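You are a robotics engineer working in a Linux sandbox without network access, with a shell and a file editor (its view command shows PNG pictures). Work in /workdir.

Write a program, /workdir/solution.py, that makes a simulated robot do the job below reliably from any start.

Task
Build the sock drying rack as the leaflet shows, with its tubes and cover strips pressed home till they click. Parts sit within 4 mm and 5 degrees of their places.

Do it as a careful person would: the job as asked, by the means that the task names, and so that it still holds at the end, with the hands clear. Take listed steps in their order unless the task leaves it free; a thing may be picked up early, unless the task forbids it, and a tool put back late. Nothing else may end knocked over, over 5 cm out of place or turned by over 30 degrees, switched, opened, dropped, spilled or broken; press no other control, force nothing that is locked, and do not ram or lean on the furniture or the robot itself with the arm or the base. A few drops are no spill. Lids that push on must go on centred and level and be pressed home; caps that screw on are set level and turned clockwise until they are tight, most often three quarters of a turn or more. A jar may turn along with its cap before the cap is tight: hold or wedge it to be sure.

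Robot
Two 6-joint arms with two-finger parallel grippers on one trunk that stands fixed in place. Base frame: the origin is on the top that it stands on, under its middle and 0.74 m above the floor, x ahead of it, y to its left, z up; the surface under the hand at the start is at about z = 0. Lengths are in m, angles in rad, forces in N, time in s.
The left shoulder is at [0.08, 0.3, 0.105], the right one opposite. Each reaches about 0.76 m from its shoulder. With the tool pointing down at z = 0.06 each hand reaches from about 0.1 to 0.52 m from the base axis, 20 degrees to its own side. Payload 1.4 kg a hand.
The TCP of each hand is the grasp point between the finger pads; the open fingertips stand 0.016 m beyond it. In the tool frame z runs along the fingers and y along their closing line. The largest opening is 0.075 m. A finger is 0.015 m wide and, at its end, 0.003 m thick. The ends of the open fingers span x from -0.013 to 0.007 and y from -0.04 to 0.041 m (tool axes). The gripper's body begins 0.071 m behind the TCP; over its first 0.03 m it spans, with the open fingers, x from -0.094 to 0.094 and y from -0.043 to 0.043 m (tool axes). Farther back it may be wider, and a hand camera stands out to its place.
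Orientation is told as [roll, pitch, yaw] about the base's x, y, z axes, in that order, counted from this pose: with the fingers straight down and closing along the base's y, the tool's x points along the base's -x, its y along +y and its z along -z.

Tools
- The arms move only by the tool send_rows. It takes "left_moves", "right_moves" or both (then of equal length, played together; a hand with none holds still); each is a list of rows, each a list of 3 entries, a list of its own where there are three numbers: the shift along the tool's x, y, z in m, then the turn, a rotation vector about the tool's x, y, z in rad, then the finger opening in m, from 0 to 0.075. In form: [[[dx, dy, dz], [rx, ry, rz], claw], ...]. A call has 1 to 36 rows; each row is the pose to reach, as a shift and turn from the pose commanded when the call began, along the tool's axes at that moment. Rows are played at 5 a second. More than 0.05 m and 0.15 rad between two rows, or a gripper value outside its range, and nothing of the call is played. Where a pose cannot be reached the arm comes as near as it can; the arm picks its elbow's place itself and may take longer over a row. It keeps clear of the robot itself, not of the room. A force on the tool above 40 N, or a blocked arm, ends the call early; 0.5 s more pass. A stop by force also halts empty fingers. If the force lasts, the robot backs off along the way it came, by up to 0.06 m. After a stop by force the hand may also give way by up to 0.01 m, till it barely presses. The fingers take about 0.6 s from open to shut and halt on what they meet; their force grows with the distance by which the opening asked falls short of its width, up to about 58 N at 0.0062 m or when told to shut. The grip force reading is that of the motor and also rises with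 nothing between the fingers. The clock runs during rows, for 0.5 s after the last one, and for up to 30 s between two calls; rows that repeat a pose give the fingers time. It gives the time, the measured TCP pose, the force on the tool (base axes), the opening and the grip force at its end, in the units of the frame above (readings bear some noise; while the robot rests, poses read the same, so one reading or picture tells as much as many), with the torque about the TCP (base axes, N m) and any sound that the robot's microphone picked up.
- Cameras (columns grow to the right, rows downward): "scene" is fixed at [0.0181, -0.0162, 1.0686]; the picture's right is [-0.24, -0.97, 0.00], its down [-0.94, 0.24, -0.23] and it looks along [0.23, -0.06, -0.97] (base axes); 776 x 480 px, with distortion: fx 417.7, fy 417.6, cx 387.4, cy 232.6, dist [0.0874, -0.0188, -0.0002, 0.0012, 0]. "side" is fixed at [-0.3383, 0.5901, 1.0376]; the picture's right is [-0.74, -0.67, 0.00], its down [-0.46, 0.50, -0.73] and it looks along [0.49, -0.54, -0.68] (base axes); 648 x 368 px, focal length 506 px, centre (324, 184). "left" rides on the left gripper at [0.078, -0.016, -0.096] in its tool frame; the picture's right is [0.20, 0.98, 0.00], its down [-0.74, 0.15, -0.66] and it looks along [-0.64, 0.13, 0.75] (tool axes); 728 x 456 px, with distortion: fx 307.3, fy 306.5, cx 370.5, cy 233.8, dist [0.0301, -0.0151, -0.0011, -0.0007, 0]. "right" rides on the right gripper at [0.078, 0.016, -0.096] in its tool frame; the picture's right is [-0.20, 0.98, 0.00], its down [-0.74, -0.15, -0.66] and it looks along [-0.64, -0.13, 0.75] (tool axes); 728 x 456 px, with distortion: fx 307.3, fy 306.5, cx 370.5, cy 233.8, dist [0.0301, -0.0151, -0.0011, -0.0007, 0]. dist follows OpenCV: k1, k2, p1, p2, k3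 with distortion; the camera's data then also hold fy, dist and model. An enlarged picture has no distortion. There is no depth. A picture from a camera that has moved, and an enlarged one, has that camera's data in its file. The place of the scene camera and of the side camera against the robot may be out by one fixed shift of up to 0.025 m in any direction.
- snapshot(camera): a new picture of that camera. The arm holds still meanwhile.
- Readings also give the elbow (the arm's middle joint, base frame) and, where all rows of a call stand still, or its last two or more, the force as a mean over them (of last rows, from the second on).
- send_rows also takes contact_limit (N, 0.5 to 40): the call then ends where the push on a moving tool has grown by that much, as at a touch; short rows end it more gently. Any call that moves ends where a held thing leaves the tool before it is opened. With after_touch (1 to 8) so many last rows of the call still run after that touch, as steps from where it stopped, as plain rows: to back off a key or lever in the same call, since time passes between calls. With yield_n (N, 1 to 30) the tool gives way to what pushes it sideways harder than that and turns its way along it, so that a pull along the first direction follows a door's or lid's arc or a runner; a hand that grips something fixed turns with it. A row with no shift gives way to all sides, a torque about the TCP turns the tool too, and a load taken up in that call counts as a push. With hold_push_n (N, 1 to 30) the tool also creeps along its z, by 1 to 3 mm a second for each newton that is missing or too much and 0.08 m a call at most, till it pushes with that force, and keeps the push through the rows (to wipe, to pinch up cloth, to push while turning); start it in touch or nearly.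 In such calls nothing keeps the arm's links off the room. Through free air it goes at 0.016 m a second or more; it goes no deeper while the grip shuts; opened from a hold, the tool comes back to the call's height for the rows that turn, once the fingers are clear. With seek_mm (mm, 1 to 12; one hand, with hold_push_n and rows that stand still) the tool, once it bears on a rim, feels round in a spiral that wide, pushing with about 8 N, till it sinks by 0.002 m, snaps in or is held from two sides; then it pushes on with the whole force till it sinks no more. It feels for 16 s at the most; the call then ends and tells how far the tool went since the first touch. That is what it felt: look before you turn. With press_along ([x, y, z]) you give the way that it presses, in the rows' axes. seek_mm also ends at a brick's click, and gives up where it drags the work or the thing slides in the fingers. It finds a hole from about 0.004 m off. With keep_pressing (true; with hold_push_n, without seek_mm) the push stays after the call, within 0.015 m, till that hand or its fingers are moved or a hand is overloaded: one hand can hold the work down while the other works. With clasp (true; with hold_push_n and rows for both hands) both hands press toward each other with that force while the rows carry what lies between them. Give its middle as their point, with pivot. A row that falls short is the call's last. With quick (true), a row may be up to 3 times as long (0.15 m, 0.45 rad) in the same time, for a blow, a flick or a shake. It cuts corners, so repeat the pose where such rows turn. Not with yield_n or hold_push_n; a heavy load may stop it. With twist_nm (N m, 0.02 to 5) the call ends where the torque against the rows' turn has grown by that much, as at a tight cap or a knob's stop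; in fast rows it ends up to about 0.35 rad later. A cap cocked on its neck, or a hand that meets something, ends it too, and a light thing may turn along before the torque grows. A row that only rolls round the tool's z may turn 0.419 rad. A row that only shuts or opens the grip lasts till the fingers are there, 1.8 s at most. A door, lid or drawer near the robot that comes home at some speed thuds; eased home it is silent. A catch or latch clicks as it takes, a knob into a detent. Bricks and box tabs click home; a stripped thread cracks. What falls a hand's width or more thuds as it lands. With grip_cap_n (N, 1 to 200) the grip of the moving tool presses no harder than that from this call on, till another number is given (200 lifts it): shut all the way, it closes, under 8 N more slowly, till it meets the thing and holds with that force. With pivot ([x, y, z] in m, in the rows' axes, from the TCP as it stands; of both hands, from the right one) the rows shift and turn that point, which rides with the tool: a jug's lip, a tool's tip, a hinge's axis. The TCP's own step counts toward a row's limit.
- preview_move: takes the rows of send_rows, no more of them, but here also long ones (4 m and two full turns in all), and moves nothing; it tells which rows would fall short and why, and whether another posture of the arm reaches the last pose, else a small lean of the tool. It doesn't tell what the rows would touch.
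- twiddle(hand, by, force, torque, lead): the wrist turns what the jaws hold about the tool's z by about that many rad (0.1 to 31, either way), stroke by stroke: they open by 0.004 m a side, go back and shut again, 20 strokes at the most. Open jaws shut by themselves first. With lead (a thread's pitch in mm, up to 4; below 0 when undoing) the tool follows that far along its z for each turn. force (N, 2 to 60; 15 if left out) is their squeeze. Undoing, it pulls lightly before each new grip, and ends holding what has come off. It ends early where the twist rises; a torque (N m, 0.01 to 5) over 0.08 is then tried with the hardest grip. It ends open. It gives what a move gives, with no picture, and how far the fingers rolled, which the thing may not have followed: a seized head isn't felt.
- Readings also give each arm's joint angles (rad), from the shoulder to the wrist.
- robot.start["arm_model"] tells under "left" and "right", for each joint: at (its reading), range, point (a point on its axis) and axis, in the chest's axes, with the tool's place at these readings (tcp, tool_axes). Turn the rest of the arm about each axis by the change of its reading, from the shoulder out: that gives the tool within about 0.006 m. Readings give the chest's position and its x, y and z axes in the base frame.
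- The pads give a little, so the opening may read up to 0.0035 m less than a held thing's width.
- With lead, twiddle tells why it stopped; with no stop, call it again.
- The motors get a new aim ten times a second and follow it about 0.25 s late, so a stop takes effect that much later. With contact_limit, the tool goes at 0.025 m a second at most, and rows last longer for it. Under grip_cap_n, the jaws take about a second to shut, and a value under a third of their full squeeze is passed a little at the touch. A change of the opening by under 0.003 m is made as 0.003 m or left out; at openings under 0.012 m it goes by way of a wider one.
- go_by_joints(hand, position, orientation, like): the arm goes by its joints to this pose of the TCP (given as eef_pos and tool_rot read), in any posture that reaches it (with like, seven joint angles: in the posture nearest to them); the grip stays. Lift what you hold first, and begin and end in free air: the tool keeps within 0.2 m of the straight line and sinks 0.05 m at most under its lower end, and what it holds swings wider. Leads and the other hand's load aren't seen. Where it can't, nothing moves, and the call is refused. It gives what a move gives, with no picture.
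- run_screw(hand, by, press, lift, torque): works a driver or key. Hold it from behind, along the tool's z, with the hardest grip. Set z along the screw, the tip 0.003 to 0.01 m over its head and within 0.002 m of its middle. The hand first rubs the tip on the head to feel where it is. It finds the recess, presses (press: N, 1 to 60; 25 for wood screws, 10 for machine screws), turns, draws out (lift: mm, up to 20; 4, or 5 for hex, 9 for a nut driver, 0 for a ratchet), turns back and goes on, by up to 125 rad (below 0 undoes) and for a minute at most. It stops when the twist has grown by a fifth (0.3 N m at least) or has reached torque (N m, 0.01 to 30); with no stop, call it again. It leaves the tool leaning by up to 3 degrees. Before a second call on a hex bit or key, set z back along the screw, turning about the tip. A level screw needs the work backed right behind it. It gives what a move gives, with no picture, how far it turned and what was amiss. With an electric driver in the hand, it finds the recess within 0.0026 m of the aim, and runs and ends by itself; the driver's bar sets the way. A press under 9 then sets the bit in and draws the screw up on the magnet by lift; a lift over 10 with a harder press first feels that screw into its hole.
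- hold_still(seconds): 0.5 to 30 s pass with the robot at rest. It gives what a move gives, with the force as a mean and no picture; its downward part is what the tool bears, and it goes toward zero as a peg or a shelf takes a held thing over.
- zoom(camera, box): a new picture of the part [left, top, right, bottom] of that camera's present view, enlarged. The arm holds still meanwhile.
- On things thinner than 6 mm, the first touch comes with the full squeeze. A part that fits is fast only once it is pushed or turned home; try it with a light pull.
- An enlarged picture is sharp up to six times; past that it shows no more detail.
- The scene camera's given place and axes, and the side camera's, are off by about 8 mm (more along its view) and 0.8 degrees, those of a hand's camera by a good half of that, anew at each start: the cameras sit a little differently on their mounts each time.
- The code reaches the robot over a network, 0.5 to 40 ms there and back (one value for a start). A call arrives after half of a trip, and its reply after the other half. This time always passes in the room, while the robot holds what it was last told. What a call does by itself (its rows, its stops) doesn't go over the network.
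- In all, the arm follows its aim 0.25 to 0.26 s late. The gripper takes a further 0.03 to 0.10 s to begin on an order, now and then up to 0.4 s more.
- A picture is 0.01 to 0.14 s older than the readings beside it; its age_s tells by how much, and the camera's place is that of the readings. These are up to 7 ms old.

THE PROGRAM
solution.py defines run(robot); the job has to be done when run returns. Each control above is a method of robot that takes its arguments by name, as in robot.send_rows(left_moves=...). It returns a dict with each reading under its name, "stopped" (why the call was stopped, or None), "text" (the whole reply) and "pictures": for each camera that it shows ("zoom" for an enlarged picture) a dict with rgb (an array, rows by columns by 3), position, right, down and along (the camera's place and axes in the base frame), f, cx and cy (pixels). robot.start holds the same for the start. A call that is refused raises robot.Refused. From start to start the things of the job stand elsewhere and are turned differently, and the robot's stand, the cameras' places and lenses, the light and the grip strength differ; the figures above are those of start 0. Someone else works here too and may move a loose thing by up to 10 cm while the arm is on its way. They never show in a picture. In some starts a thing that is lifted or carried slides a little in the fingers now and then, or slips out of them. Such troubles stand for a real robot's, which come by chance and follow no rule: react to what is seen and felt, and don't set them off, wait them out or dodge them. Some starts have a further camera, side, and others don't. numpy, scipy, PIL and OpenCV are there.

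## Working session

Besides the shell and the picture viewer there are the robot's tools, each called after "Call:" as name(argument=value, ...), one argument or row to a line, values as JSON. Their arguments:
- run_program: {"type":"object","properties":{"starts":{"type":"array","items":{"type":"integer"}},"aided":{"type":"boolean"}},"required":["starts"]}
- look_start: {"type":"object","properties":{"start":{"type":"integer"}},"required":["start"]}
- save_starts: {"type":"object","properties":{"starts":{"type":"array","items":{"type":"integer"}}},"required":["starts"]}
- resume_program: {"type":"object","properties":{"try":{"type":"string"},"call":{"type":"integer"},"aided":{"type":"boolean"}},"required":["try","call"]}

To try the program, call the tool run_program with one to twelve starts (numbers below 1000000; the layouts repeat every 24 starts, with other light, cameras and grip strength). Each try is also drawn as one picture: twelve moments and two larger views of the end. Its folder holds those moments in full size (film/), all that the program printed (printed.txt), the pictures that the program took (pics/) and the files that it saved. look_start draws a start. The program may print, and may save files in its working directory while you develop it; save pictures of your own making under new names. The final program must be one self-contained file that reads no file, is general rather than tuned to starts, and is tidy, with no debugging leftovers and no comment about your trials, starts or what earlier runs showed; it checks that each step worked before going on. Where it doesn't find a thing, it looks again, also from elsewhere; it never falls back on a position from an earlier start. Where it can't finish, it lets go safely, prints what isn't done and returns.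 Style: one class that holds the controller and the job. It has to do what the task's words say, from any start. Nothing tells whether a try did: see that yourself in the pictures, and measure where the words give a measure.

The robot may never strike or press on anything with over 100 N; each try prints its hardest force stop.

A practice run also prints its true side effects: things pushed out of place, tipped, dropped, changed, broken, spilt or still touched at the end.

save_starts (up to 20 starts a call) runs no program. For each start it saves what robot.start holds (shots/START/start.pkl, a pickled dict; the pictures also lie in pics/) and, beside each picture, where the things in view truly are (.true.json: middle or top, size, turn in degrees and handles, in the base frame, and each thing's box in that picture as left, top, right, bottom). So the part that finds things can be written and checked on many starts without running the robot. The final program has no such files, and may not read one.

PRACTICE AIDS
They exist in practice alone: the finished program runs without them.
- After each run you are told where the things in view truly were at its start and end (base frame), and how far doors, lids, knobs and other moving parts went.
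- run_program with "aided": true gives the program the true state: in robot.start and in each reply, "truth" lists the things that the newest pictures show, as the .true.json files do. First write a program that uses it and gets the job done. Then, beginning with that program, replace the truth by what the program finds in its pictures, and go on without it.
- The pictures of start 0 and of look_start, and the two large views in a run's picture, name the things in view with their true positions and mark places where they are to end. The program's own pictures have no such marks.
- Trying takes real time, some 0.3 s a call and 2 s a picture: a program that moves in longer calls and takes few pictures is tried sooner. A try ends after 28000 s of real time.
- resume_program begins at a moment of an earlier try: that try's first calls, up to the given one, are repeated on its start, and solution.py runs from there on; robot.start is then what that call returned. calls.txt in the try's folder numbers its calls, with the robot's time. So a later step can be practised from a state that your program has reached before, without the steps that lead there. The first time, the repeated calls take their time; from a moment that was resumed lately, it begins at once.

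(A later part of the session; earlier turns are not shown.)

Call:
run_program(
  starts=[476,1028,2060,2228,2612,2636,2708,2780,2804,1004],
)

```text
start 476: the program ran to its end; ended at 1438 s after 710 calls; force stops 0; side effects: none; picture: runs/041_start476/film.png
truly, at the start (base frame, m): rack base middle [0.202, 0.007, 0.017], turned 98.0 degrees; notched rail middle [0.323, -0.392, 0.024], turned -176.0 degrees; notched rail middle [0.399, -0.282, 0.024], turned -1.0 degrees; drying rod middle [0.279, 0.324, 0.023], turned -63.0 degrees; drying rod middle [0.309, 0.34, 0.023], turned -63.0 degrees; drying rod middle [0.339, 0.355, 0.023], turned -63.0 degrees; drying rod middle [0.37, 0.371, 0.023], turned -63.0 degrees; drying rod middle [0.4, 0.386, 0.023], turned -63.0 degrees; drying rod middle [0.43, 0.401, 0.023], turned -63.0 degrees; upright tube middle [0.475, -0.223, 0.085], turned -88.0 degrees; upright tube middle [0.477, -0.283, 0.085], turned -88.0 degrees; upright tube middle [0.479, -0.343, 0.085], turned -85.0 degrees; upright tube middle [0.482, -0.402, 0.085], turned -88.0 degrees; cover strip middle [0.154, -0.315, 0.005], turned 173.0 degrees; cover strip middle [0.258, -0.283, 0.005], turned -7.0 degrees; tube holder middle [0.479, -0.312, 0.016], turned -88.0 degrees
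truly, at the end (base frame, m): rack base middle [0.201, 0.007, 0.017], turned 98.0 degrees; notched rail middle [0.187, 0.118, 0.174], turned -82.0 degrees; notched rail middle [0.217, -0.104, 0.174], turned -82.0 degrees; drying rod middle [0.286, 0.018, 0.183], turned 98.0 degrees; drying rod middle [0.252, 0.013, 0.183], turned -82.0 degrees; drying rod middle [0.218, 0.009, 0.183], turned 98.0 degrees; drying rod middle [0.185, 0.006, 0.183], turned 98.0 degrees; drying rod middle [0.151, 0.001, 0.183], turned -82.0 degrees; drying rod middle [0.118, -0.006, 0.183], turned -82.0 degrees; upright tube middle [0.262, 0.128, 0.086], turned 71.0 degrees; upright tube middle [0.111, 0.108, 0.086], turned 118.0 degrees; upright tube middle [0.141, -0.114, 0.086], turned -105.0 degrees; upright tube middle [0.292, -0.094, 0.086], turned 1.0 degrees; cover strip middle [0.217, -0.104, 0.194], turned 98.0 degrees; cover strip middle [0.187, 0.118, 0.194], turned -82.0 degrees
the rail is no longer where it was

start 1028: the program ran to its end; ended at 776 s after 862 calls; force stops 0; side effects: none; picture: runs/041_start1028/film.png
truly, at the start (base frame, m): rack base middle [0.202, 0.007, 0.017], turned 98.0 degrees; notched rail middle [0.323, -0.392, 0.024], turned -176.0 degrees; notched rail middle [0.399, -0.282, 0.024], turned -1.0 degrees; drying rod middle [0.279, 0.324, 0.023], turned -63.0 degrees; drying rod middle [0.309, 0.34, 0.023], turned -63.0 degrees; drying rod middle [0.339, 0.355, 0.023], turned -63.0 degrees; drying rod middle [0.37, 0.371, 0.023], turned -63.0 degrees; drying rod middle [0.4, 0.386, 0.023], turned -63.0 degrees; drying rod middle [0.43, 0.401, 0.023], turned -63.0 degrees; upright tube middle [0.475,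 -0.223, 0.085], turned -88.0 degrees; upright tube middle [0.477, -0.283, 0.085], turned -88.0 degrees; upright tube middle [0.479, -0.343, 0.085], turned -85.0 degrees; upright tube middle [0.482, -0.402, 0.085], turned -88.0 degrees; cover strip middle [0.154, -0.315, 0.005], turned 173.0 degrees; cover strip middle [0.258, -0.283, 0.005], turned -7.0 degrees; tube holder middle [0.479, -0.312, 0.016], turned -88.0 degrees
truly, at the end (base frame, m): rack base middle [0.201, 0.008, 0.017], turned 98.0 degrees; notched rail middle [0.323, -0.392, 0.024], turned -176.0 degrees; notched rail middle [0.397, -0.287, 0.024], turned 0.0 degrees; drying rod middle [0.279, 0.324, 0.023], turned -63.0 degrees; drying rod middle [0.309, 0.34, 0.023], turned -63.0 degrees; drying rod middle [0.339, 0.355, 0.023], turned -63.0 degrees; drying rod middle [0.37, 0.371, 0.023], turned -63.0 degrees; drying rod middle [0.4, 0.386, 0.023], turned -63.0 degrees; drying rod middle [0.43, 0.401, 0.023], turned -63.0 degrees; upright tube middle [0.292, -0.092, 0.086], turned 14.0 degrees; upright tube middle [0.326, -0.173, 0.115], turned -74.0 degrees; upright tube middle [0.261, 0.13, 0.086], turned 41.0 degrees; upright tube middle [0.141, -0.113, 0.086], turned -39.0 degrees; cover strip middle [0.154, -0.315, 0.005], turned 173.0 degrees; cover strip middle [0.258, -0.283, 0.005], turned -7.0 degrees
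the fingers missed the tube
the place is out of reach
the place is out of reach
the place is out of reach
the place is out of reach
the place is out of reach
the place is out of reach
the place is out of reach
Not done: tube, rail, rail, rod, rod, rod, rod, rod, rod, strip, strip

start 2060: the program ran to its end; ended at 815 s after 597 calls; force stops 1, the hardest at 45 N; side effects: socks holder tipped; picture: runs/041_start2060/film.png
truly, at the start (base frame, m): rack base middle [0.202, 0.007, 0.017], turned 98.0 degrees; notched rail middle [0.323, -0.392, 0.024], turned -176.0 degrees; notched rail middle [0.399, -0.282, 0.024], turned -1.0 degrees; drying rod middle [0.279, 0.324, 0.023], turned -63.0 degrees; drying rod middle [0.309, 0.34, 0.023], turned -63.0 degrees; drying rod middle [0.339, 0.355, 0.023], turned -63.0 degrees; drying rod middle [0.37, 0.371, 0.023], turned -63.0 degrees; drying rod middle [0.4, 0.386, 0.023], turned -63.0 degrees; drying rod middle [0.43, 0.401, 0.023], turned -63.0 degrees; upright tube middle [0.475, -0.223, 0.085], turned -88.0 degrees; upright tube middle [0.477, -0.283, 0.085], turned -88.0 degrees; upright tube middle [0.479, -0.343, 0.085], turned -85.0 degrees; upright tube middle [0.482, -0.402, 0.085], turned -88.0 degrees; cover strip middle [0.154, -0.315, 0.005], turned 173.0 degrees; cover strip middle [0.258, -0.283, 0.005], turned -7.0 degrees; tube holder middle [0.479, -0.312, 0.016], turned -88.0 degrees
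truly, at the end (base frame, m): rack base middle [0.202, 0.007, 0.017], turned 98.0 degrees; notched rail middle [0.317, -0.395, 0.024], turned 179.0 degrees; notched rail middle [0.385, -0.255, 0.024], turned -23.0 degrees; drying rod middle [0.279, 0.324, 0.023], turned -63.0 degrees; drying rod middle [0.309, 0.34, 0.023], turned -63.0 degrees; drying rod middle [0.339, 0.355, 0.023], turned -63.0 degrees; drying rod middle [0.37, 0.371, 0.023], turned -63.0 degrees; drying rod middle [0.4, 0.386, 0.023], turned -63.0 degrees; drying rod middle [0.43, 0.401, 0.023], turned -63.0 degrees; upright tube middle [0.292, -0.093, 0.086], turned 60.0 degrees; upright tube middle [0.51, -0.437, 0.008], turned -116.0 degrees; upright tube middle [0.263, 0.129, 0.086], turned 40.0 degrees; upright tube middle [0.142, -0.114, 0.086], turned 98.0 degrees; cover strip middle [0.154, -0.315, 0.005], turned 173.0 degrees; cover strip middle [0.258, -0.283, 0.005], turned -7.0 degrees
stopped in row 7 (right hand): the force on the tool passed its limit at 45 N (the readings are from after the stop); the commanded pose is now the measured one
the fingers missed the tube
the fingers missed the tube
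the fingers missed the tube
the fingers missed the tube
the fingers missed the tube
the fingers missed the tube
the fingers missed the tube
the fingers missed the tube
Not done: tube, rail, rail, rod, rod, rod, rod, rod, rod, strip, strip

start 2228: the program ran to its end; ended at 1378 s after 696 calls; force stops 0; side effects: none; picture: runs/041_start2228/film.png
truly, at the start (base frame, m): rack base middle [0.202, 0.007, 0.017], turned 98.0 degrees; notched rail middle [0.323, -0.392, 0.024], turned -176.0 degrees; notched rail middle [0.399, -0.282, 0.024], turned -1.0 degrees; drying rod middle [0.279, 0.324, 0.023], turned -63.0 degrees; drying rod middle [0.309, 0.34, 0.023], turned -63.0 degrees; drying rod middle [0.339, 0.355, 0.023], turned -63.0 degrees; drying rod middle [0.37, 0.371, 0.023], turned -63.0 degrees; drying rod middle [0.4, 0.386, 0.023], turned -63.0 degrees; drying rod middle [0.43, 0.401, 0.023], turned -63.0 degrees; upright tube middle [0.475, -0.223, 0.085], turned -88.0 degrees; upright tube middle [0.477, -0.283, 0.085], turned -88.0 degrees; upright tube middle [0.479, -0.343, 0.085], turned -85.0 degrees; upright tube middle [0.482, -0.402, 0.085], turned -88.0 degrees; cover strip middle [0.154, -0.315, 0.005], turned 173.0 degrees; cover strip middle [0.258, -0.283, 0.005], turned -7.0 degrees; tube holder middle [0.479, -0.312, 0.016], turned -88.0 degrees
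truly, at the end (base frame, m): rack base middle [0.202, 0.007, 0.017], turned 98.0 degrees; notched rail middle [0.187, 0.117, 0.174], turned -83.0 degrees; notched rail middle [0.216, -0.105, 0.174], turned -82.0 degrees; drying rod middle [0.184, 0.004, 0.183], turned -83.0 degrees; drying rod middle [0.117, -0.005, 0.183], turned -83.0 degrees; drying rod middle [0.151, -0.001, 0.183], turned -83.0 degrees; drying rod middle [0.252, 0.012, 0.183], turned -83.0 degrees; drying rod middle [0.218, 0.007, 0.183], turned -82.0 degrees; drying rod middle [0.287, 0.015, 0.183], turned -82.0 degrees; upright tube middle [0.141, -0.114, 0.086], turned -37.0 degrees; upright tube middle [0.292, -0.094, 0.086], turned 14.0 degrees; upright tube middle [0.112, 0.108, 0.086], turned 120.0 degrees; upright tube middle [0.263, 0.128, 0.086], turned -84.0 degrees; cover strip middle [0.216, -0.105, 0.194], turned 98.0 degrees; cover strip middle [0.187, 0.117, 0.194], turned -83.0 degrees

start 2612: the program ran to its end; ended at 1564 s after 812 calls; force stops 0; side effects: none; picture: runs/041_start2612/film.png
truly, at the start (base frame, m): rack base middle [0.202, 0.007, 0.017], turned 98.0 degrees; notched rail middle [0.323, -0.392, 0.024], turned -176.0 degrees; notched rail middle [0.399, -0.282, 0.024], turned -1.0 degrees; drying rod middle [0.279, 0.324, 0.023], turned -63.0 degrees; drying rod middle [0.309, 0.34, 0.023], turned -63.0 degrees; drying rod middle [0.339, 0.355, 0.023], turned -63.0 degrees; drying rod middle [0.37, 0.371, 0.023], turned -63.0 degrees; drying rod middle [0.4, 0.386, 0.023], turned -63.0 degrees; drying rod middle [0.43, 0.401, 0.023], turned -63.0 degrees; upright tube middle [0.475, -0.223, 0.085], turned -88.0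 degrees; upright tube middle [0.477, -0.283, 0.085], turned -88.0 degrees; upright tube middle [0.479, -0.343, 0.085], turned -85.0 degrees; upright tube middle [0.482, -0.402, 0.085], turned -88.0 degrees; cover strip middle [0.154, -0.315, 0.005], turned 173.0 degrees; cover strip middle [0.258, -0.283, 0.005], turned -7.0 degrees; tube holder middle [0.479, -0.312, 0.016], turned -88.0 degrees
truly, at the end (base frame, m): rack base middle [0.202, 0.007, 0.017], turned 98.0 degrees; notched rail middle [0.186, 0.117, 0.174], turned -82.0 degrees; notched rail middle [0.217, -0.105, 0.174], turned -82.0 degrees; drying rod middle [0.118, -0.008, 0.183], turned -82.0 degrees; drying rod middle [0.185, 0.002, 0.183], turned -82.0 degrees; drying rod middle [0.151, -0.002, 0.183], turned -82.0 degrees; drying rod middle [0.253, 0.011, 0.183], turned -82.0 degrees; drying rod middle [0.218, 0.008, 0.183], turned -82.0 degrees; drying rod middle [0.286, 0.016, 0.183], turned -82.0 degrees; upright tube middle [0.142, -0.115, 0.086], turned -37.0 degrees; upright tube middle [0.292, -0.094, 0.086], turned 14.0 degrees; upright tube middle [0.111, 0.107, 0.086], turned 127.0 degrees; upright tube middle [0.262, 0.128, 0.086], turned 26.0 degrees; cover strip middle [0.186, 0.117, 0.194], turned -82.0 degrees; cover strip middle [0.217, -0.105, 0.194], turned -82.0 degrees
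the strip is no longer where it was

start 2636: the program ran to its end; ended at 1634 s after 1053 calls; force stops 0; side effects: none; picture: runs/041_start2636/film.png
truly, at the start (base frame, m): rack base middle [0.202, 0.007, 0.017], turned 98.0 degrees; notched rail middle [0.323, -0.392, 0.024], turned -176.0 degrees; notched rail middle [0.399, -0.282, 0.024], turned -1.0 degrees; drying rod middle [0.279, 0.324, 0.023], turned -63.0 degrees; drying rod middle [0.309, 0.34, 0.023], turned -63.0 degrees; drying rod middle [0.339, 0.355, 0.023], turned -63.0 degrees; drying rod middle [0.37, 0.371, 0.023], turned -63.0 degrees; drying rod middle [0.4, 0.386, 0.023], turned -63.0 degrees; drying rod middle [0.43, 0.401, 0.023], turned -63.0 degrees; upright tube middle [0.475, -0.223, 0.085], turned -88.0 degrees; upright tube middle [0.477, -0.283, 0.085], turned -88.0 degrees; upright tube middle [0.479, -0.343, 0.085], turned -85.0 degrees; upright tube middle [0.482, -0.402, 0.085], turned -88.0 degrees; cover strip middle [0.154, -0.315, 0.005], turned 173.0 degrees; cover strip middle [0.258, -0.283, 0.005], turned -7.0 degrees; tube holder middle [0.479, -0.312, 0.016], turned -88.0 degrees
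truly, at the end (base frame, m): rack base middle [0.202, 0.007, 0.017], turned 98.0 degrees; notched rail middle [0.187, 0.117, 0.174], turned -82.0 degrees; notched rail middle [0.217, -0.105, 0.174], turned -82.0 degrees; drying rod middle [0.118, -0.006, 0.183], turned -82.0 degrees; drying rod middle [0.151, 0.0, 0.183], turned -82.0 degrees; drying rod middle [0.286, 0.018, 0.183], turned 98.0 degrees; drying rod middle [0.253, 0.014, 0.183], turned -82.0 degrees; drying rod middle [0.186, 0.002, 0.183], turned -82.0 degrees; drying rod middle [0.219, 0.008, 0.183], turned -82.0 degrees; upright tube middle [0.142, -0.114, 0.086], turned -38.0 degrees; upright tube middle [0.263, 0.128, 0.086], turned -88.0 degrees; upright tube middle [0.292, -0.094, 0.086], turned 17.0 degrees; upright tube middle [0.112, 0.108, 0.086], turned 141.0 degrees; cover strip middle [0.217, -0.105, 0.194], turned 97.0 degrees; cover strip middle [0.187, 0.117, 0.194], turned 98.0 degrees
the rail is no longer where it was

start 2708: the program ran to its end; ended at 1588 s after 791 calls; force stops 0; side effects: none; picture: runs/041_start2708/film.png
truly, at the start (base frame, m): rack base middle [0.202, 0.007, 0.017], turned 98.0 degrees; notched rail middle [0.323, -0.392, 0.024], turned -176.0 degrees; notched rail middle [0.399, -0.282, 0.024], turned -1.0 degrees; drying rod middle [0.279, 0.324, 0.023], turned -63.0 degrees; drying rod middle [0.309, 0.34, 0.023], turned -63.0 degrees; drying rod middle [0.339, 0.355, 0.023], turned -63.0 degrees; drying rod middle [0.37, 0.371, 0.023], turned -63.0 degrees; drying rod middle [0.4, 0.386, 0.023], turned -63.0 degrees; drying rod middle [0.43, 0.401, 0.023], turned -63.0 degrees; upright tube middle [0.475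, -0.223, 0.085], turned -88.0 degrees; upright tube middle [0.477, -0.283, 0.085], turned -88.0 degrees; upright tube middle [0.479, -0.343, 0.085], turned -86.0 degrees; upright tube middle [0.482, -0.402, 0.085], turned -88.0 degrees; cover strip middle [0.154, -0.315, 0.005], turned 173.0 degrees; cover strip middle [0.258, -0.283, 0.005], turned -7.0 degrees; tube holder middle [0.479, -0.312, 0.016], turned -88.0 degrees
truly, at the end (base frame, m): rack base middle [0.202, 0.007, 0.017], turned 98.0 degrees; notched rail middle [0.187, 0.117, 0.174], turned -82.0 degrees; notched rail middle [0.217, -0.104, 0.174], turned -82.0 degrees; drying rod middle [0.253, 0.013, 0.183], turned -82.0 degrees; drying rod middle [0.286, 0.018, 0.183], turned -82.0 degrees; drying rod middle [0.219, 0.009, 0.183], turned -82.0 degrees; drying rod middle [0.185, 0.002, 0.183], turned -82.0 degrees; drying rod middle [0.118, -0.004, 0.183], turned 98.0 degrees; drying rod middle [0.152, 0.0, 0.183], turned 98.0 degrees; upright tube middle [0.112, 0.108, 0.086], turned 109.0 degrees; upright tube middle [0.292, -0.094, 0.086], turned 14.0 degrees; upright tube middle [0.142, -0.114, 0.086], turned -24.0 degrees; upright tube middle [0.263, 0.128, 0.086], turned 22.0 degrees; cover strip middle [0.217, -0.104, 0.194], turned 98.0 degrees; cover strip middle [0.187, 0.117, 0.194], turned -82.0 degrees
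out of reach, approached as far as the arm can: row 1 (row 1: the arm would meet the robot's body; short by 0.011 m and 0.017 rad)
out of reach, approached as far as the arm can: row 4 (row 4: the arm would meet the robot's body; short by 0.005 m and 0.052 rad)

start 2780: the program ran to its end; ended at 1469 s after 736 calls; force stops 0; side effects: none; picture: runs/041_start2780/film.png
truly, at the start (base frame, m): rack base middle [0.202, 0.007, 0.017], turned 98.0 degrees; notched rail middle [0.323, -0.392, 0.024], turned -176.0 degrees; notched rail middle [0.399, -0.282, 0.024], turned -1.0 degrees; drying rod middle [0.279, 0.324, 0.023], turned -63.0 degrees; drying rod middle [0.309, 0.34, 0.023], turned -63.0 degrees; drying rod middle [0.339, 0.355, 0.023], turned -63.0 degrees; drying rod middle [0.37, 0.371, 0.023], turned -63.0 degrees; drying rod middle [0.4, 0.386, 0.023], turned -63.0 degrees; drying rod middle [0.43, 0.401, 0.023], turned -63.0 degrees; upright tube middle [0.475, -0.223, 0.085], turned -88.0 degrees; upright tube middle [0.477, -0.283, 0.085], turned -88.0 degrees; upright tube middle [0.479, -0.343, 0.085], turned -85.0 degrees; upright tube middle [0.482, -0.402, 0.085], turned -88.0 degrees; cover strip middle [0.154, -0.315, 0.005], turned 173.0 degrees; cover strip middle [0.258, -0.283, 0.005], turned -7.0 degrees; tube holder middle [0.479, -0.312, 0.016], turned -88.0 degrees
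truly, at the end (base frame, m): rack base middle [0.202, 0.008, 0.017], turned 97.0 degrees; notched rail middle [0.188, 0.118, 0.174], turned 97.0 degrees; notched rail middle [0.217, -0.104, 0.174], turned -83.0 degrees; drying rod middle [0.186, 0.005, 0.183], turned -83.0 degrees; drying rod middle [0.152, -0.001, 0.183], turned -82.0 degrees; drying rod middle [0.253, 0.013, 0.183], turned -82.0 degrees; drying rod middle [0.219, 0.007, 0.183], turned -82.0 degrees; drying rod middle [0.118, -0.004, 0.183], turned -83.0 degrees; drying rod middle [0.287, 0.019, 0.183], turned -83.0 degrees; upright tube middle [0.292, -0.094, 0.086], turned -106.0 degrees; upright tube middle [0.142, -0.113, 0.086], turned -27.0 degrees; upright tube middle [0.263, 0.129, 0.086], turned -81.0 degrees; upright tube middle [0.113, 0.109, 0.086], turned 129.0 degrees; cover strip middle [0.217, -0.104, 0.194], turned 97.0 degrees; cover strip middle [0.188, 0.118, 0.194], turned -83.0 degrees

start 2804: the program ran to its end; ended at 1357 s after 677 calls; force stops 0; side effects: none; picture: runs/041_start2804/film.png
truly, at the start (base frame, m): rack base middle [0.202, 0.007, 0.017], turned 98.0 degrees; notched rail middle [0.323, -0.392, 0.024], turned -176.0 degrees; notched rail middle [0.399, -0.282, 0.024], turned -1.0 degrees; drying rod middle [0.279, 0.324, 0.023], turned -63.0 degrees; drying rod middle [0.309, 0.34, 0.023], turned -63.0 degrees; drying rod middle [0.339, 0.355, 0.023], turned -63.0 degrees; drying rod middle [0.37, 0.371, 0.023], turned -63.0 degrees; drying rod middle [0.4, 0.386, 0.023], turned -63.0 degrees; drying rod middle [0.43, 0.401, 0.023], turned -63.0 degrees; upright tube middle [0.475, -0.223, 0.085], turned -88.0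 degrees; upright tube middle [0.477, -0.283, 0.085], turned -88.0 degrees; upright tube middle [0.479, -0.343, 0.085], turned -85.0 degrees; upright tube middle [0.482, -0.402, 0.085], turned -88.0 degrees; cover strip middle [0.154, -0.315, 0.005], turned 173.0 degrees; cover strip middle [0.258, -0.283, 0.005], turned -7.0 degrees; tube holder middle [0.479, -0.312, 0.016], turned -88.0 degrees
truly, at the end (base frame, m): rack base middle [0.202, 0.007, 0.017], turned 98.0 degrees; notched rail middle [0.187, 0.117, 0.174], turned -82.0 degrees; notched rail middle [0.217, -0.104, 0.174], turned -82.0 degrees; drying rod middle [0.151, 0.0, 0.183], turned -82.0 degrees; drying rod middle [0.117, -0.006, 0.183], turned -82.0 degrees; drying rod middle [0.185, 0.003, 0.183], turned -82.0 degrees; drying rod middle [0.253, 0.013, 0.183], turned -82.0 degrees; drying rod middle [0.287, 0.015, 0.183], turned -82.0 degrees; drying rod middle [0.218, 0.007, 0.183], turned -82.0 degrees; upright tube middle [0.142, -0.114, 0.086], turned -37.0 degrees; upright tube middle [0.293, -0.094, 0.086], turned 10.0 degrees; upright tube middle [0.262, 0.128, 0.086], turned 42.0 degrees; upright tube middle [0.112, 0.108, 0.086], turned 129.0 degrees; cover strip middle [0.217, -0.104, 0.194], turned 98.0 degrees; cover strip middle [0.187, 0.117, 0.194], turned -82.0 degrees

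start 1004: the program ran to its end; ended at 1484 s after 760 calls; force stops 0; side effects: none; picture: runs/041_start1004/film.png
truly, at the start (base frame, m): rack base middle [0.202, 0.007, 0.017], turned 98.0 degrees; notched rail middle [0.323, -0.392, 0.024], turned -176.0 degrees; notched rail middle [0.399, -0.282, 0.024], turned -1.0 degrees; drying rod middle [0.279, 0.324, 0.023], turned -63.0 degrees; drying rod middle [0.309, 0.34, 0.023], turned -63.0 degrees; drying rod middle [0.339, 0.355, 0.023], turned -63.0 degrees; drying rod middle [0.37, 0.371, 0.023], turned -63.0 degrees; drying rod middle [0.4, 0.386, 0.023], turned -63.0 degrees; drying rod middle [0.43, 0.401, 0.023], turned -63.0 degrees; upright tube middle [0.475, -0.223, 0.085], turned -88.0 degrees; upright tube middle [0.477, -0.283, 0.085], turned -88.0 degrees; upright tube middle [0.479, -0.343, 0.085], turned -85.0 degrees; upright tube middle [0.482, -0.402, 0.085], turned -88.0 degrees; cover strip middle [0.154, -0.315, 0.005], turned 173.0 degrees; cover strip middle [0.258, -0.283, 0.005], turned -7.0 degrees; tube holder middle [0.479, -0.312, 0.016], turned -88.0 degrees
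truly, at the end (base frame, m): rack base middle [0.202, 0.007, 0.017], turned 98.0 degrees; notched rail middle [0.187, 0.118, 0.174], turned -82.0 degrees; notched rail middle [0.217, -0.104, 0.174], turned -82.0 degrees; drying rod middle [0.118, -0.004, 0.183], turned -82.0 degrees; drying rod middle [0.219, 0.007, 0.183], turned 98.0 degrees; drying rod middle [0.252, 0.012, 0.183], turned 98.0 degrees; drying rod middle [0.151, 0.0, 0.183], turned 98.0 degrees; drying rod middle [0.185, 0.003, 0.183], turned 98.0 degrees; drying rod middle [0.287, 0.016, 0.183], turned 98.0 degrees; upright tube middle [0.292, -0.094, 0.086], turned 10.0 degrees; upright tube middle [0.112, 0.108, 0.086], turned 58.0 degrees; upright tube middle [0.142, -0.114, 0.086], turned -27.0 degrees; upright tube middle [0.262, 0.128, 0.086], turned 20.0 degrees; cover strip middle [0.217, -0.104, 0.194], turned 98.0 degrees; cover strip middle [0.187, 0.118, 0.194], turned 98.0 degrees
stopped in row 7 (right hand): the held thing left the tool; the commanded pose is now the measured one
the strip is no longer where it was
out of reach, approached as far as the arm can: row 4 (row 4: the arm would meet the robot's body; short by 0.004 m and 0.035 rad)
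out of reach, approached as far as the arm can: row 20 (row 20: the arm would meet the robot's body; short by 0.005 m and 0.017 rad)
```

View /workdir/runs/041_start1028/film.png

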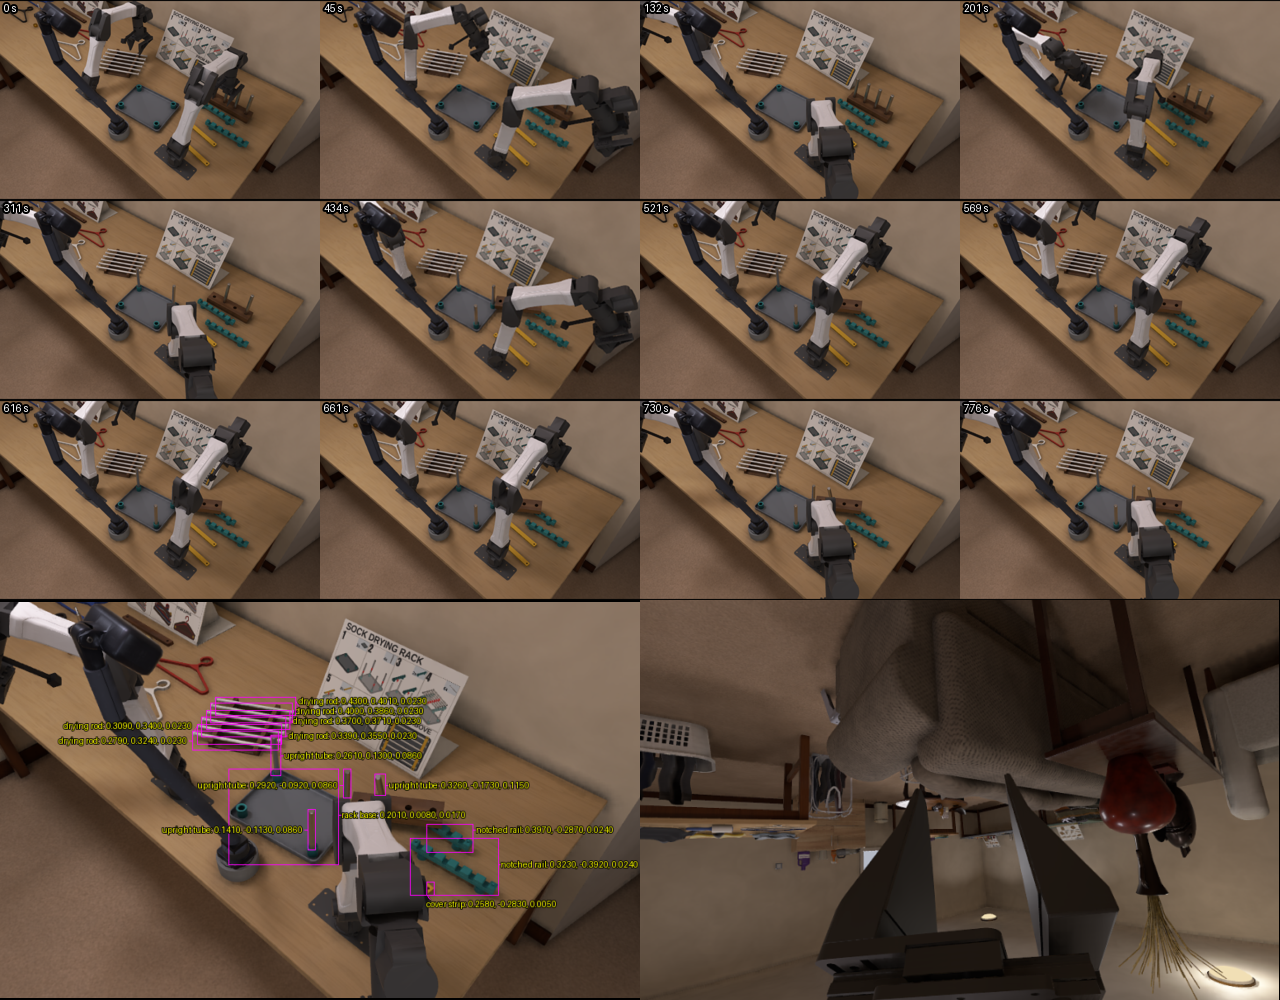

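View /workdir/runs/041_start2060/film.png

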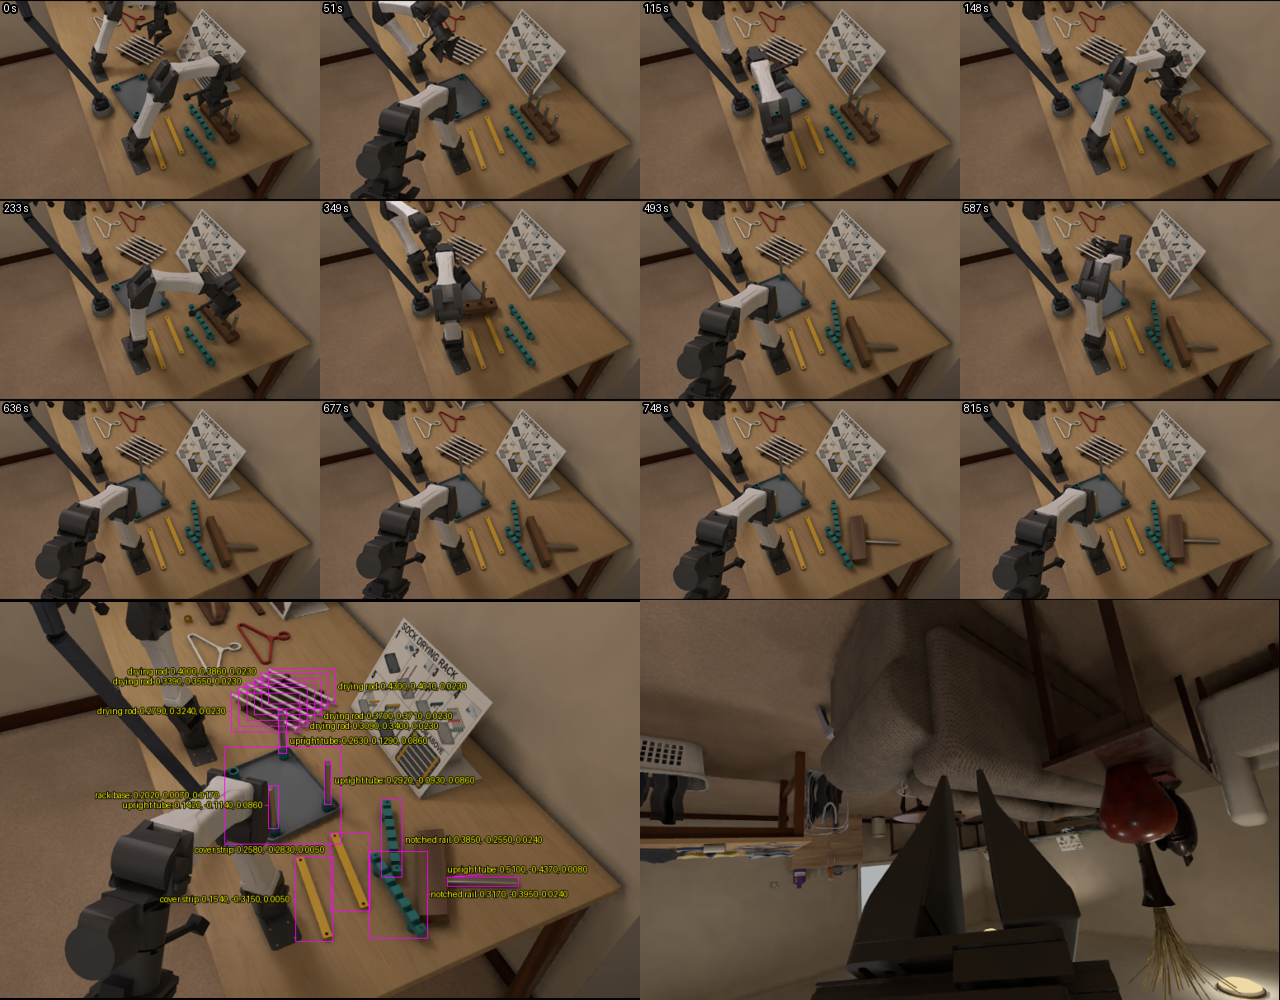

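```bash
cd /workdir; mkdir -p old/src_041 && cp src/*.py old/src_041/ && cp solution.py old/final_041.py; cat src/dev.py; cat resume.sh
```

```text
# ======== dev only
import sys,pickle,time,traceback,os
np.set_printoptions(precision=1,suppress=True,linewidth=170)
DEV=SimpleNamespace(times={},truth=[],n=0,b=None,t=0,calls=0,t0=time.time(),out=open('log.txt','w',buffering=1))
def say(*a): print(f'[{DEV.calls} {DEV.t:.0f}s]',*a,file=DEV.out)
NAMES={'rack base':('base',.017),'notched rail':('rail',.0235),'cover strip':('strip',.005),'drying rod':('rod',0),'upright tube':('tube',.08),'tube holder':('holder',.016)}
def mid(t): return apply(where(t),[0,0,dict(NAMES.values()).get(t.kind,0)])
def versus(t):
    c=[x for x in DEV.truth if NAMES.get(x['name'],'?')[0]==t.kind]
    if not c: return f'{t.kind}@{mid(t)*1000}'
    x=min(c,key=lambda x:np.linalg.norm(x['centre']-mid(t)))
    return f"{t.kind} true {np.array(x['centre'])*1000} tilt {x['tilt']} est-true {(mid(t)-x['centre'])*1000}"
class Spy:
    def __init__(s,r): s.r=r;s.start=r.start;s.Refused=r.Refused
    def __getattr__(s,n):
        def f(**k):
            t=time.time();r=getattr(s.r,n)(**k);e=DEV.times.setdefault(n+k.get('camera',''),[0,0]);e[0]+=1;e[1]+=time.time()-t;DEV.calls+=1;DEV.t=r.get('time',DEV.t)
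            if r.get('truth') and r.get('pictures'):
                DEV.truth=r['truth']+([x for x in DEV.truth if all(x['name']!=y['name'] or np.abs(np.subtract(x['centre'],y['centre'])).max()>.003 for y in r['truth'])] if n=='zoom' else [])
            if r.get('pictures'): os.makedirs('rp',exist_ok=True);pickle.dump((n,k,[{a:b for a,b in p.items() if a!='rgb'} for p in r['pictures'].values()][0],r.get('truth')),open(f'rp/{DEV.calls}.pkl','wb'))
            extra=[l for l in r['text'].split('\n') if l and not l.startswith(('time','left_','right_','chest','taken','left joints allow','right joints allow','stops so far'))]
            if r.get('stopped'): say('STOPPED',r['stopped'])
            if extra and n not in('zoom',): say('TEXT',n,extra)
            return r
        return f
_fit=fit_edges
def fit_edges(views,things,free,occ,rounds=9):
    before=[t.local for t in free];F=_fit(views,things,free,occ,rounds);DEV.n+=1
    os.makedirs('fits',exist_ok=True);tile([draw(F,v) for v in views],min(2,len(views)),f'fits/{DEV.n:03d}.jpg')
    sup={}
    for g in F.groups: sup.setdefault((g.view.camera,),None) if 0 else None
    kinds=sorted({t.kind for t in things})
    say(f'  fit {DEV.n}',' | '.join(c.kind+': '+' '.join('%s %.2f/%d'%(k,*s) for k in kinds for s in[support(F,[t for t in things if t.kind==k],c)] if s[1]) for c in {id(v.camera):v.camera for v in views}.values()))
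    if len(free)<5: say('     ',*[f'{t.kind} {twist(inv(b)@t.local)*1000}' for t,b in zip(free,before)])
    return F
def wrap(name,after=None,before=None):
    f=getattr(RackBuilder,name)
    def g(self,*a,**k):
        if before: before(self,*a,**k)
        r=f(self,*a,**k)
        if after: after(self,r,*a,**k)
        return r
    setattr(RackBuilder,name,g)
def dpose(A,B): return np.r_[B[:3,3]-A[:3,3],twist(B@inv(A))[3:]]*1000
wrap('survey',lambda s,r:[say(versus(t)) for DEV.truth in[s.robot.start.get('truth',[])] for t in s.things] if not s.arms[0].sightings else 0)
wrap('calibrate',lambda s,r,a:say('errors',a.hand,len(a.sightings),a.errors*1000))
wrap('settle',lambda s,r,a,q,*k,**kw:say('settle',dpose(link_frames(q)[6],link_frames(a.q)[6])))
DEV.trail=[]
DEV.joints=open('joints.txt','w',buffering=1)
def played(s,r,a,*k,**kw):
    DEV.trail.append(where(a.tool)[:3,3]);names=[f.name for f in traceback.extract_stack() if f.name not in('g','played')][-3:]
    print(DEV.calls,a.hand,'/'.join(names),a.load.kind if a.load else '-',*np.r_[DEV.q0,a.command-a.sag,a.sag+np.zeros(6),a.q].round(4).tolist(),file=DEV.joints)
wrap('play',played,lambda s,a,*k,**kw:setattr(DEV,'q0',a.q))
wrap('draw_out',lambda s,r,*a:r or say('!! STUCK'))
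wrap('glide',lambda s,r,a,T,*k,**kw:say('glide',dpose(T,where(a.tool)),'F',r[a.hand+'_ft_force'],'gap',a.gap,*(['trail',*[(p-T[:3,3])@T[:3,:3]*1000 for p in DEV.trail]] if kw else [])),lambda *a,**k:DEV.trail.clear())
wrap('press',lambda s,r,a,T,p,f:say('press',f,dpose(T,where(a.tool)),'F',r.get(a.hand+'_mean force')))
_hits=agreement
def agreement(F,t):
    r=_hits(F,t);say('  hits',r);return r
wrap('look',lambda s,r,a,loose=(),*k,**kw:[say('   ',versus(t)) for t in [*loose,a.load] if t and t.shape])
_mis=misplacement
def misplacement(p,T):
    r=_mis(p,T);f=sys._getframe(1).f_code.co_name
    if f!='inspect' or abs(r).max()>.0015: say('misplaced',f,p.kind,r.ravel()*1000)
    return r
_align=align
def align(v,t,m,*a,**k):
    b=m.local;r=_align(v,t,m,*a,**k);d=twist(inv(b)@m.local)*1000
    if r: say('  ALIGN',m.kind,t[0].kind,d)
    return r
wrap('insert',lambda s,r,*a:say('inserted' if r else '!! MISS'))
wrap('post_watcher',lambda s,r,a,t:say('watcher',s.other(a).watching,where(s.other(a).camera)[:3,3]*1000,s.other(a).q))
wrap('pick',before=lambda s,a,p,g:say('==== PICK',a.hand,p.kind,mid(p)*1000,'grasp',g[:3,3]*1000,np.degrees(np.arctan2(g[0,2],-g[2,2])).round()))
wrap('place',lambda s,r,a,t:say('==== PLACED' if s.part.seat else '==== LAID',s.part.kind,apply(inv(where(t)),mid(s.part))*1000),lambda s,a,t:say('==== PLACE',s.part.kind,t.local[:3,3]*1000,where(t)[:3,3]*1000))
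wrap('best_turn',lambda s,r,a,p,T,g:say('turn',np.degrees(Rotation.from_matrix(r[:3,:3]).as_euler('xyz')),'q',(posture(a,where(T)@r@g)*100).round(),'guard',guard_clearance(a,posture(a,where(T)@r@g)[None])*1000))
wrap('opening_for',lambda s,r,a,p,T:r>HANDLING[p.kind].opening+.001 and say('!! wide',round(r*1000)))
wrap('put_back',before=lambda s,a:say('!! PUTBACK'))
wrap('lose',before=lambda s,t:say('!! LOSE',t.kind,mid(t)*1000))
wrap('try_out',lambda s,r,t,*a:say('  try',t.kind,round(r[0],2),mid(t)*1000))
wrap('locate',lambda s,r,t,c:say('locate',t.kind,bool(r),versus(t)))
def keep(s,r):
    for t in s.of_kind(s.part.kind): t.seat and say('   ',versus(t))
    dump(s,f'st/{DEV.calls}.pkl')
wrap('inspect',keep)
wrap('recover',before=lambda s,a:a is s.arms[0] and say('!! TROUBLE',traceback.format_exc().strip().split('\n')[-1],'IN',[f.name for f in traceback.extract_tb(sys.exc_info()[2]) if f.name!='g']))
wrap('press_with_fingertips',before=lambda s,t:say('==== PRESS'))
def dump(s,name,extra=None):
    cams=[s.scene]+[a.camera for a in s.arms]+[SimpleNamespace(view=s.outset)]*bool(s.outset);rgb=[c.view.rgb for c in cams]
    for c in cams: c.view.rgb=None
    os.makedirs(name.split('/')[0],exist_ok=True);pickle.dump({**{k:v for k,v in vars(s).items() if k not in('robot','troubles')},'extra':extra},open(name,'wb'))
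    for c,x in zip(cams,rgb): c.view.rgb=x
wrap('look',before=lambda s,a,loose=(),subject=None,sliding=None:dump(s,f'lk/{DEV.calls}.pkl',(a,loose,subject,sliding)))
_run=run;RESUME=None
def run(robot):
    try:
        if RESUME:
            b=RackBuilder.__new__(RackBuilder);vars(b).update(pickle.loads(RESUME));b.robot=Spy(robot);b.troubles=RuntimeError,ValueError,robot.Refused
            for a in b.arms: a.sag=0;a.in_step=False
            b.outset=b.snapshot(b.scene);b.assemble()
        else: _run(Spy(robot))
    except Exception: say(traceback.format_exc());print(traceback.format_exc()[-600:])
    print('real',round(time.time()-DEV.t0),'cpu',round(time.process_time()),{k:(a,round(b)) for k,(a,b) in DEV.times.items()})
#!/bin/bash
# resume.sh RUN START CALL [extra] : builds a dev solution that goes on from the saved state
cd /workdir; python3 -c "
import zlib,base64
print('import zlib,base64\nRESUME=zlib.decompress(base64.b64decode(%r))'%base64.b64encode(zlib.compress(open('runs/%03d_start$2/st/$3.pkl'%$1,'rb').read())));print('DEV.calls=$3;SERIALS=itertools.count(1000)')" > exp/state.py; ./mk.sh dev exp/state.py $4
```

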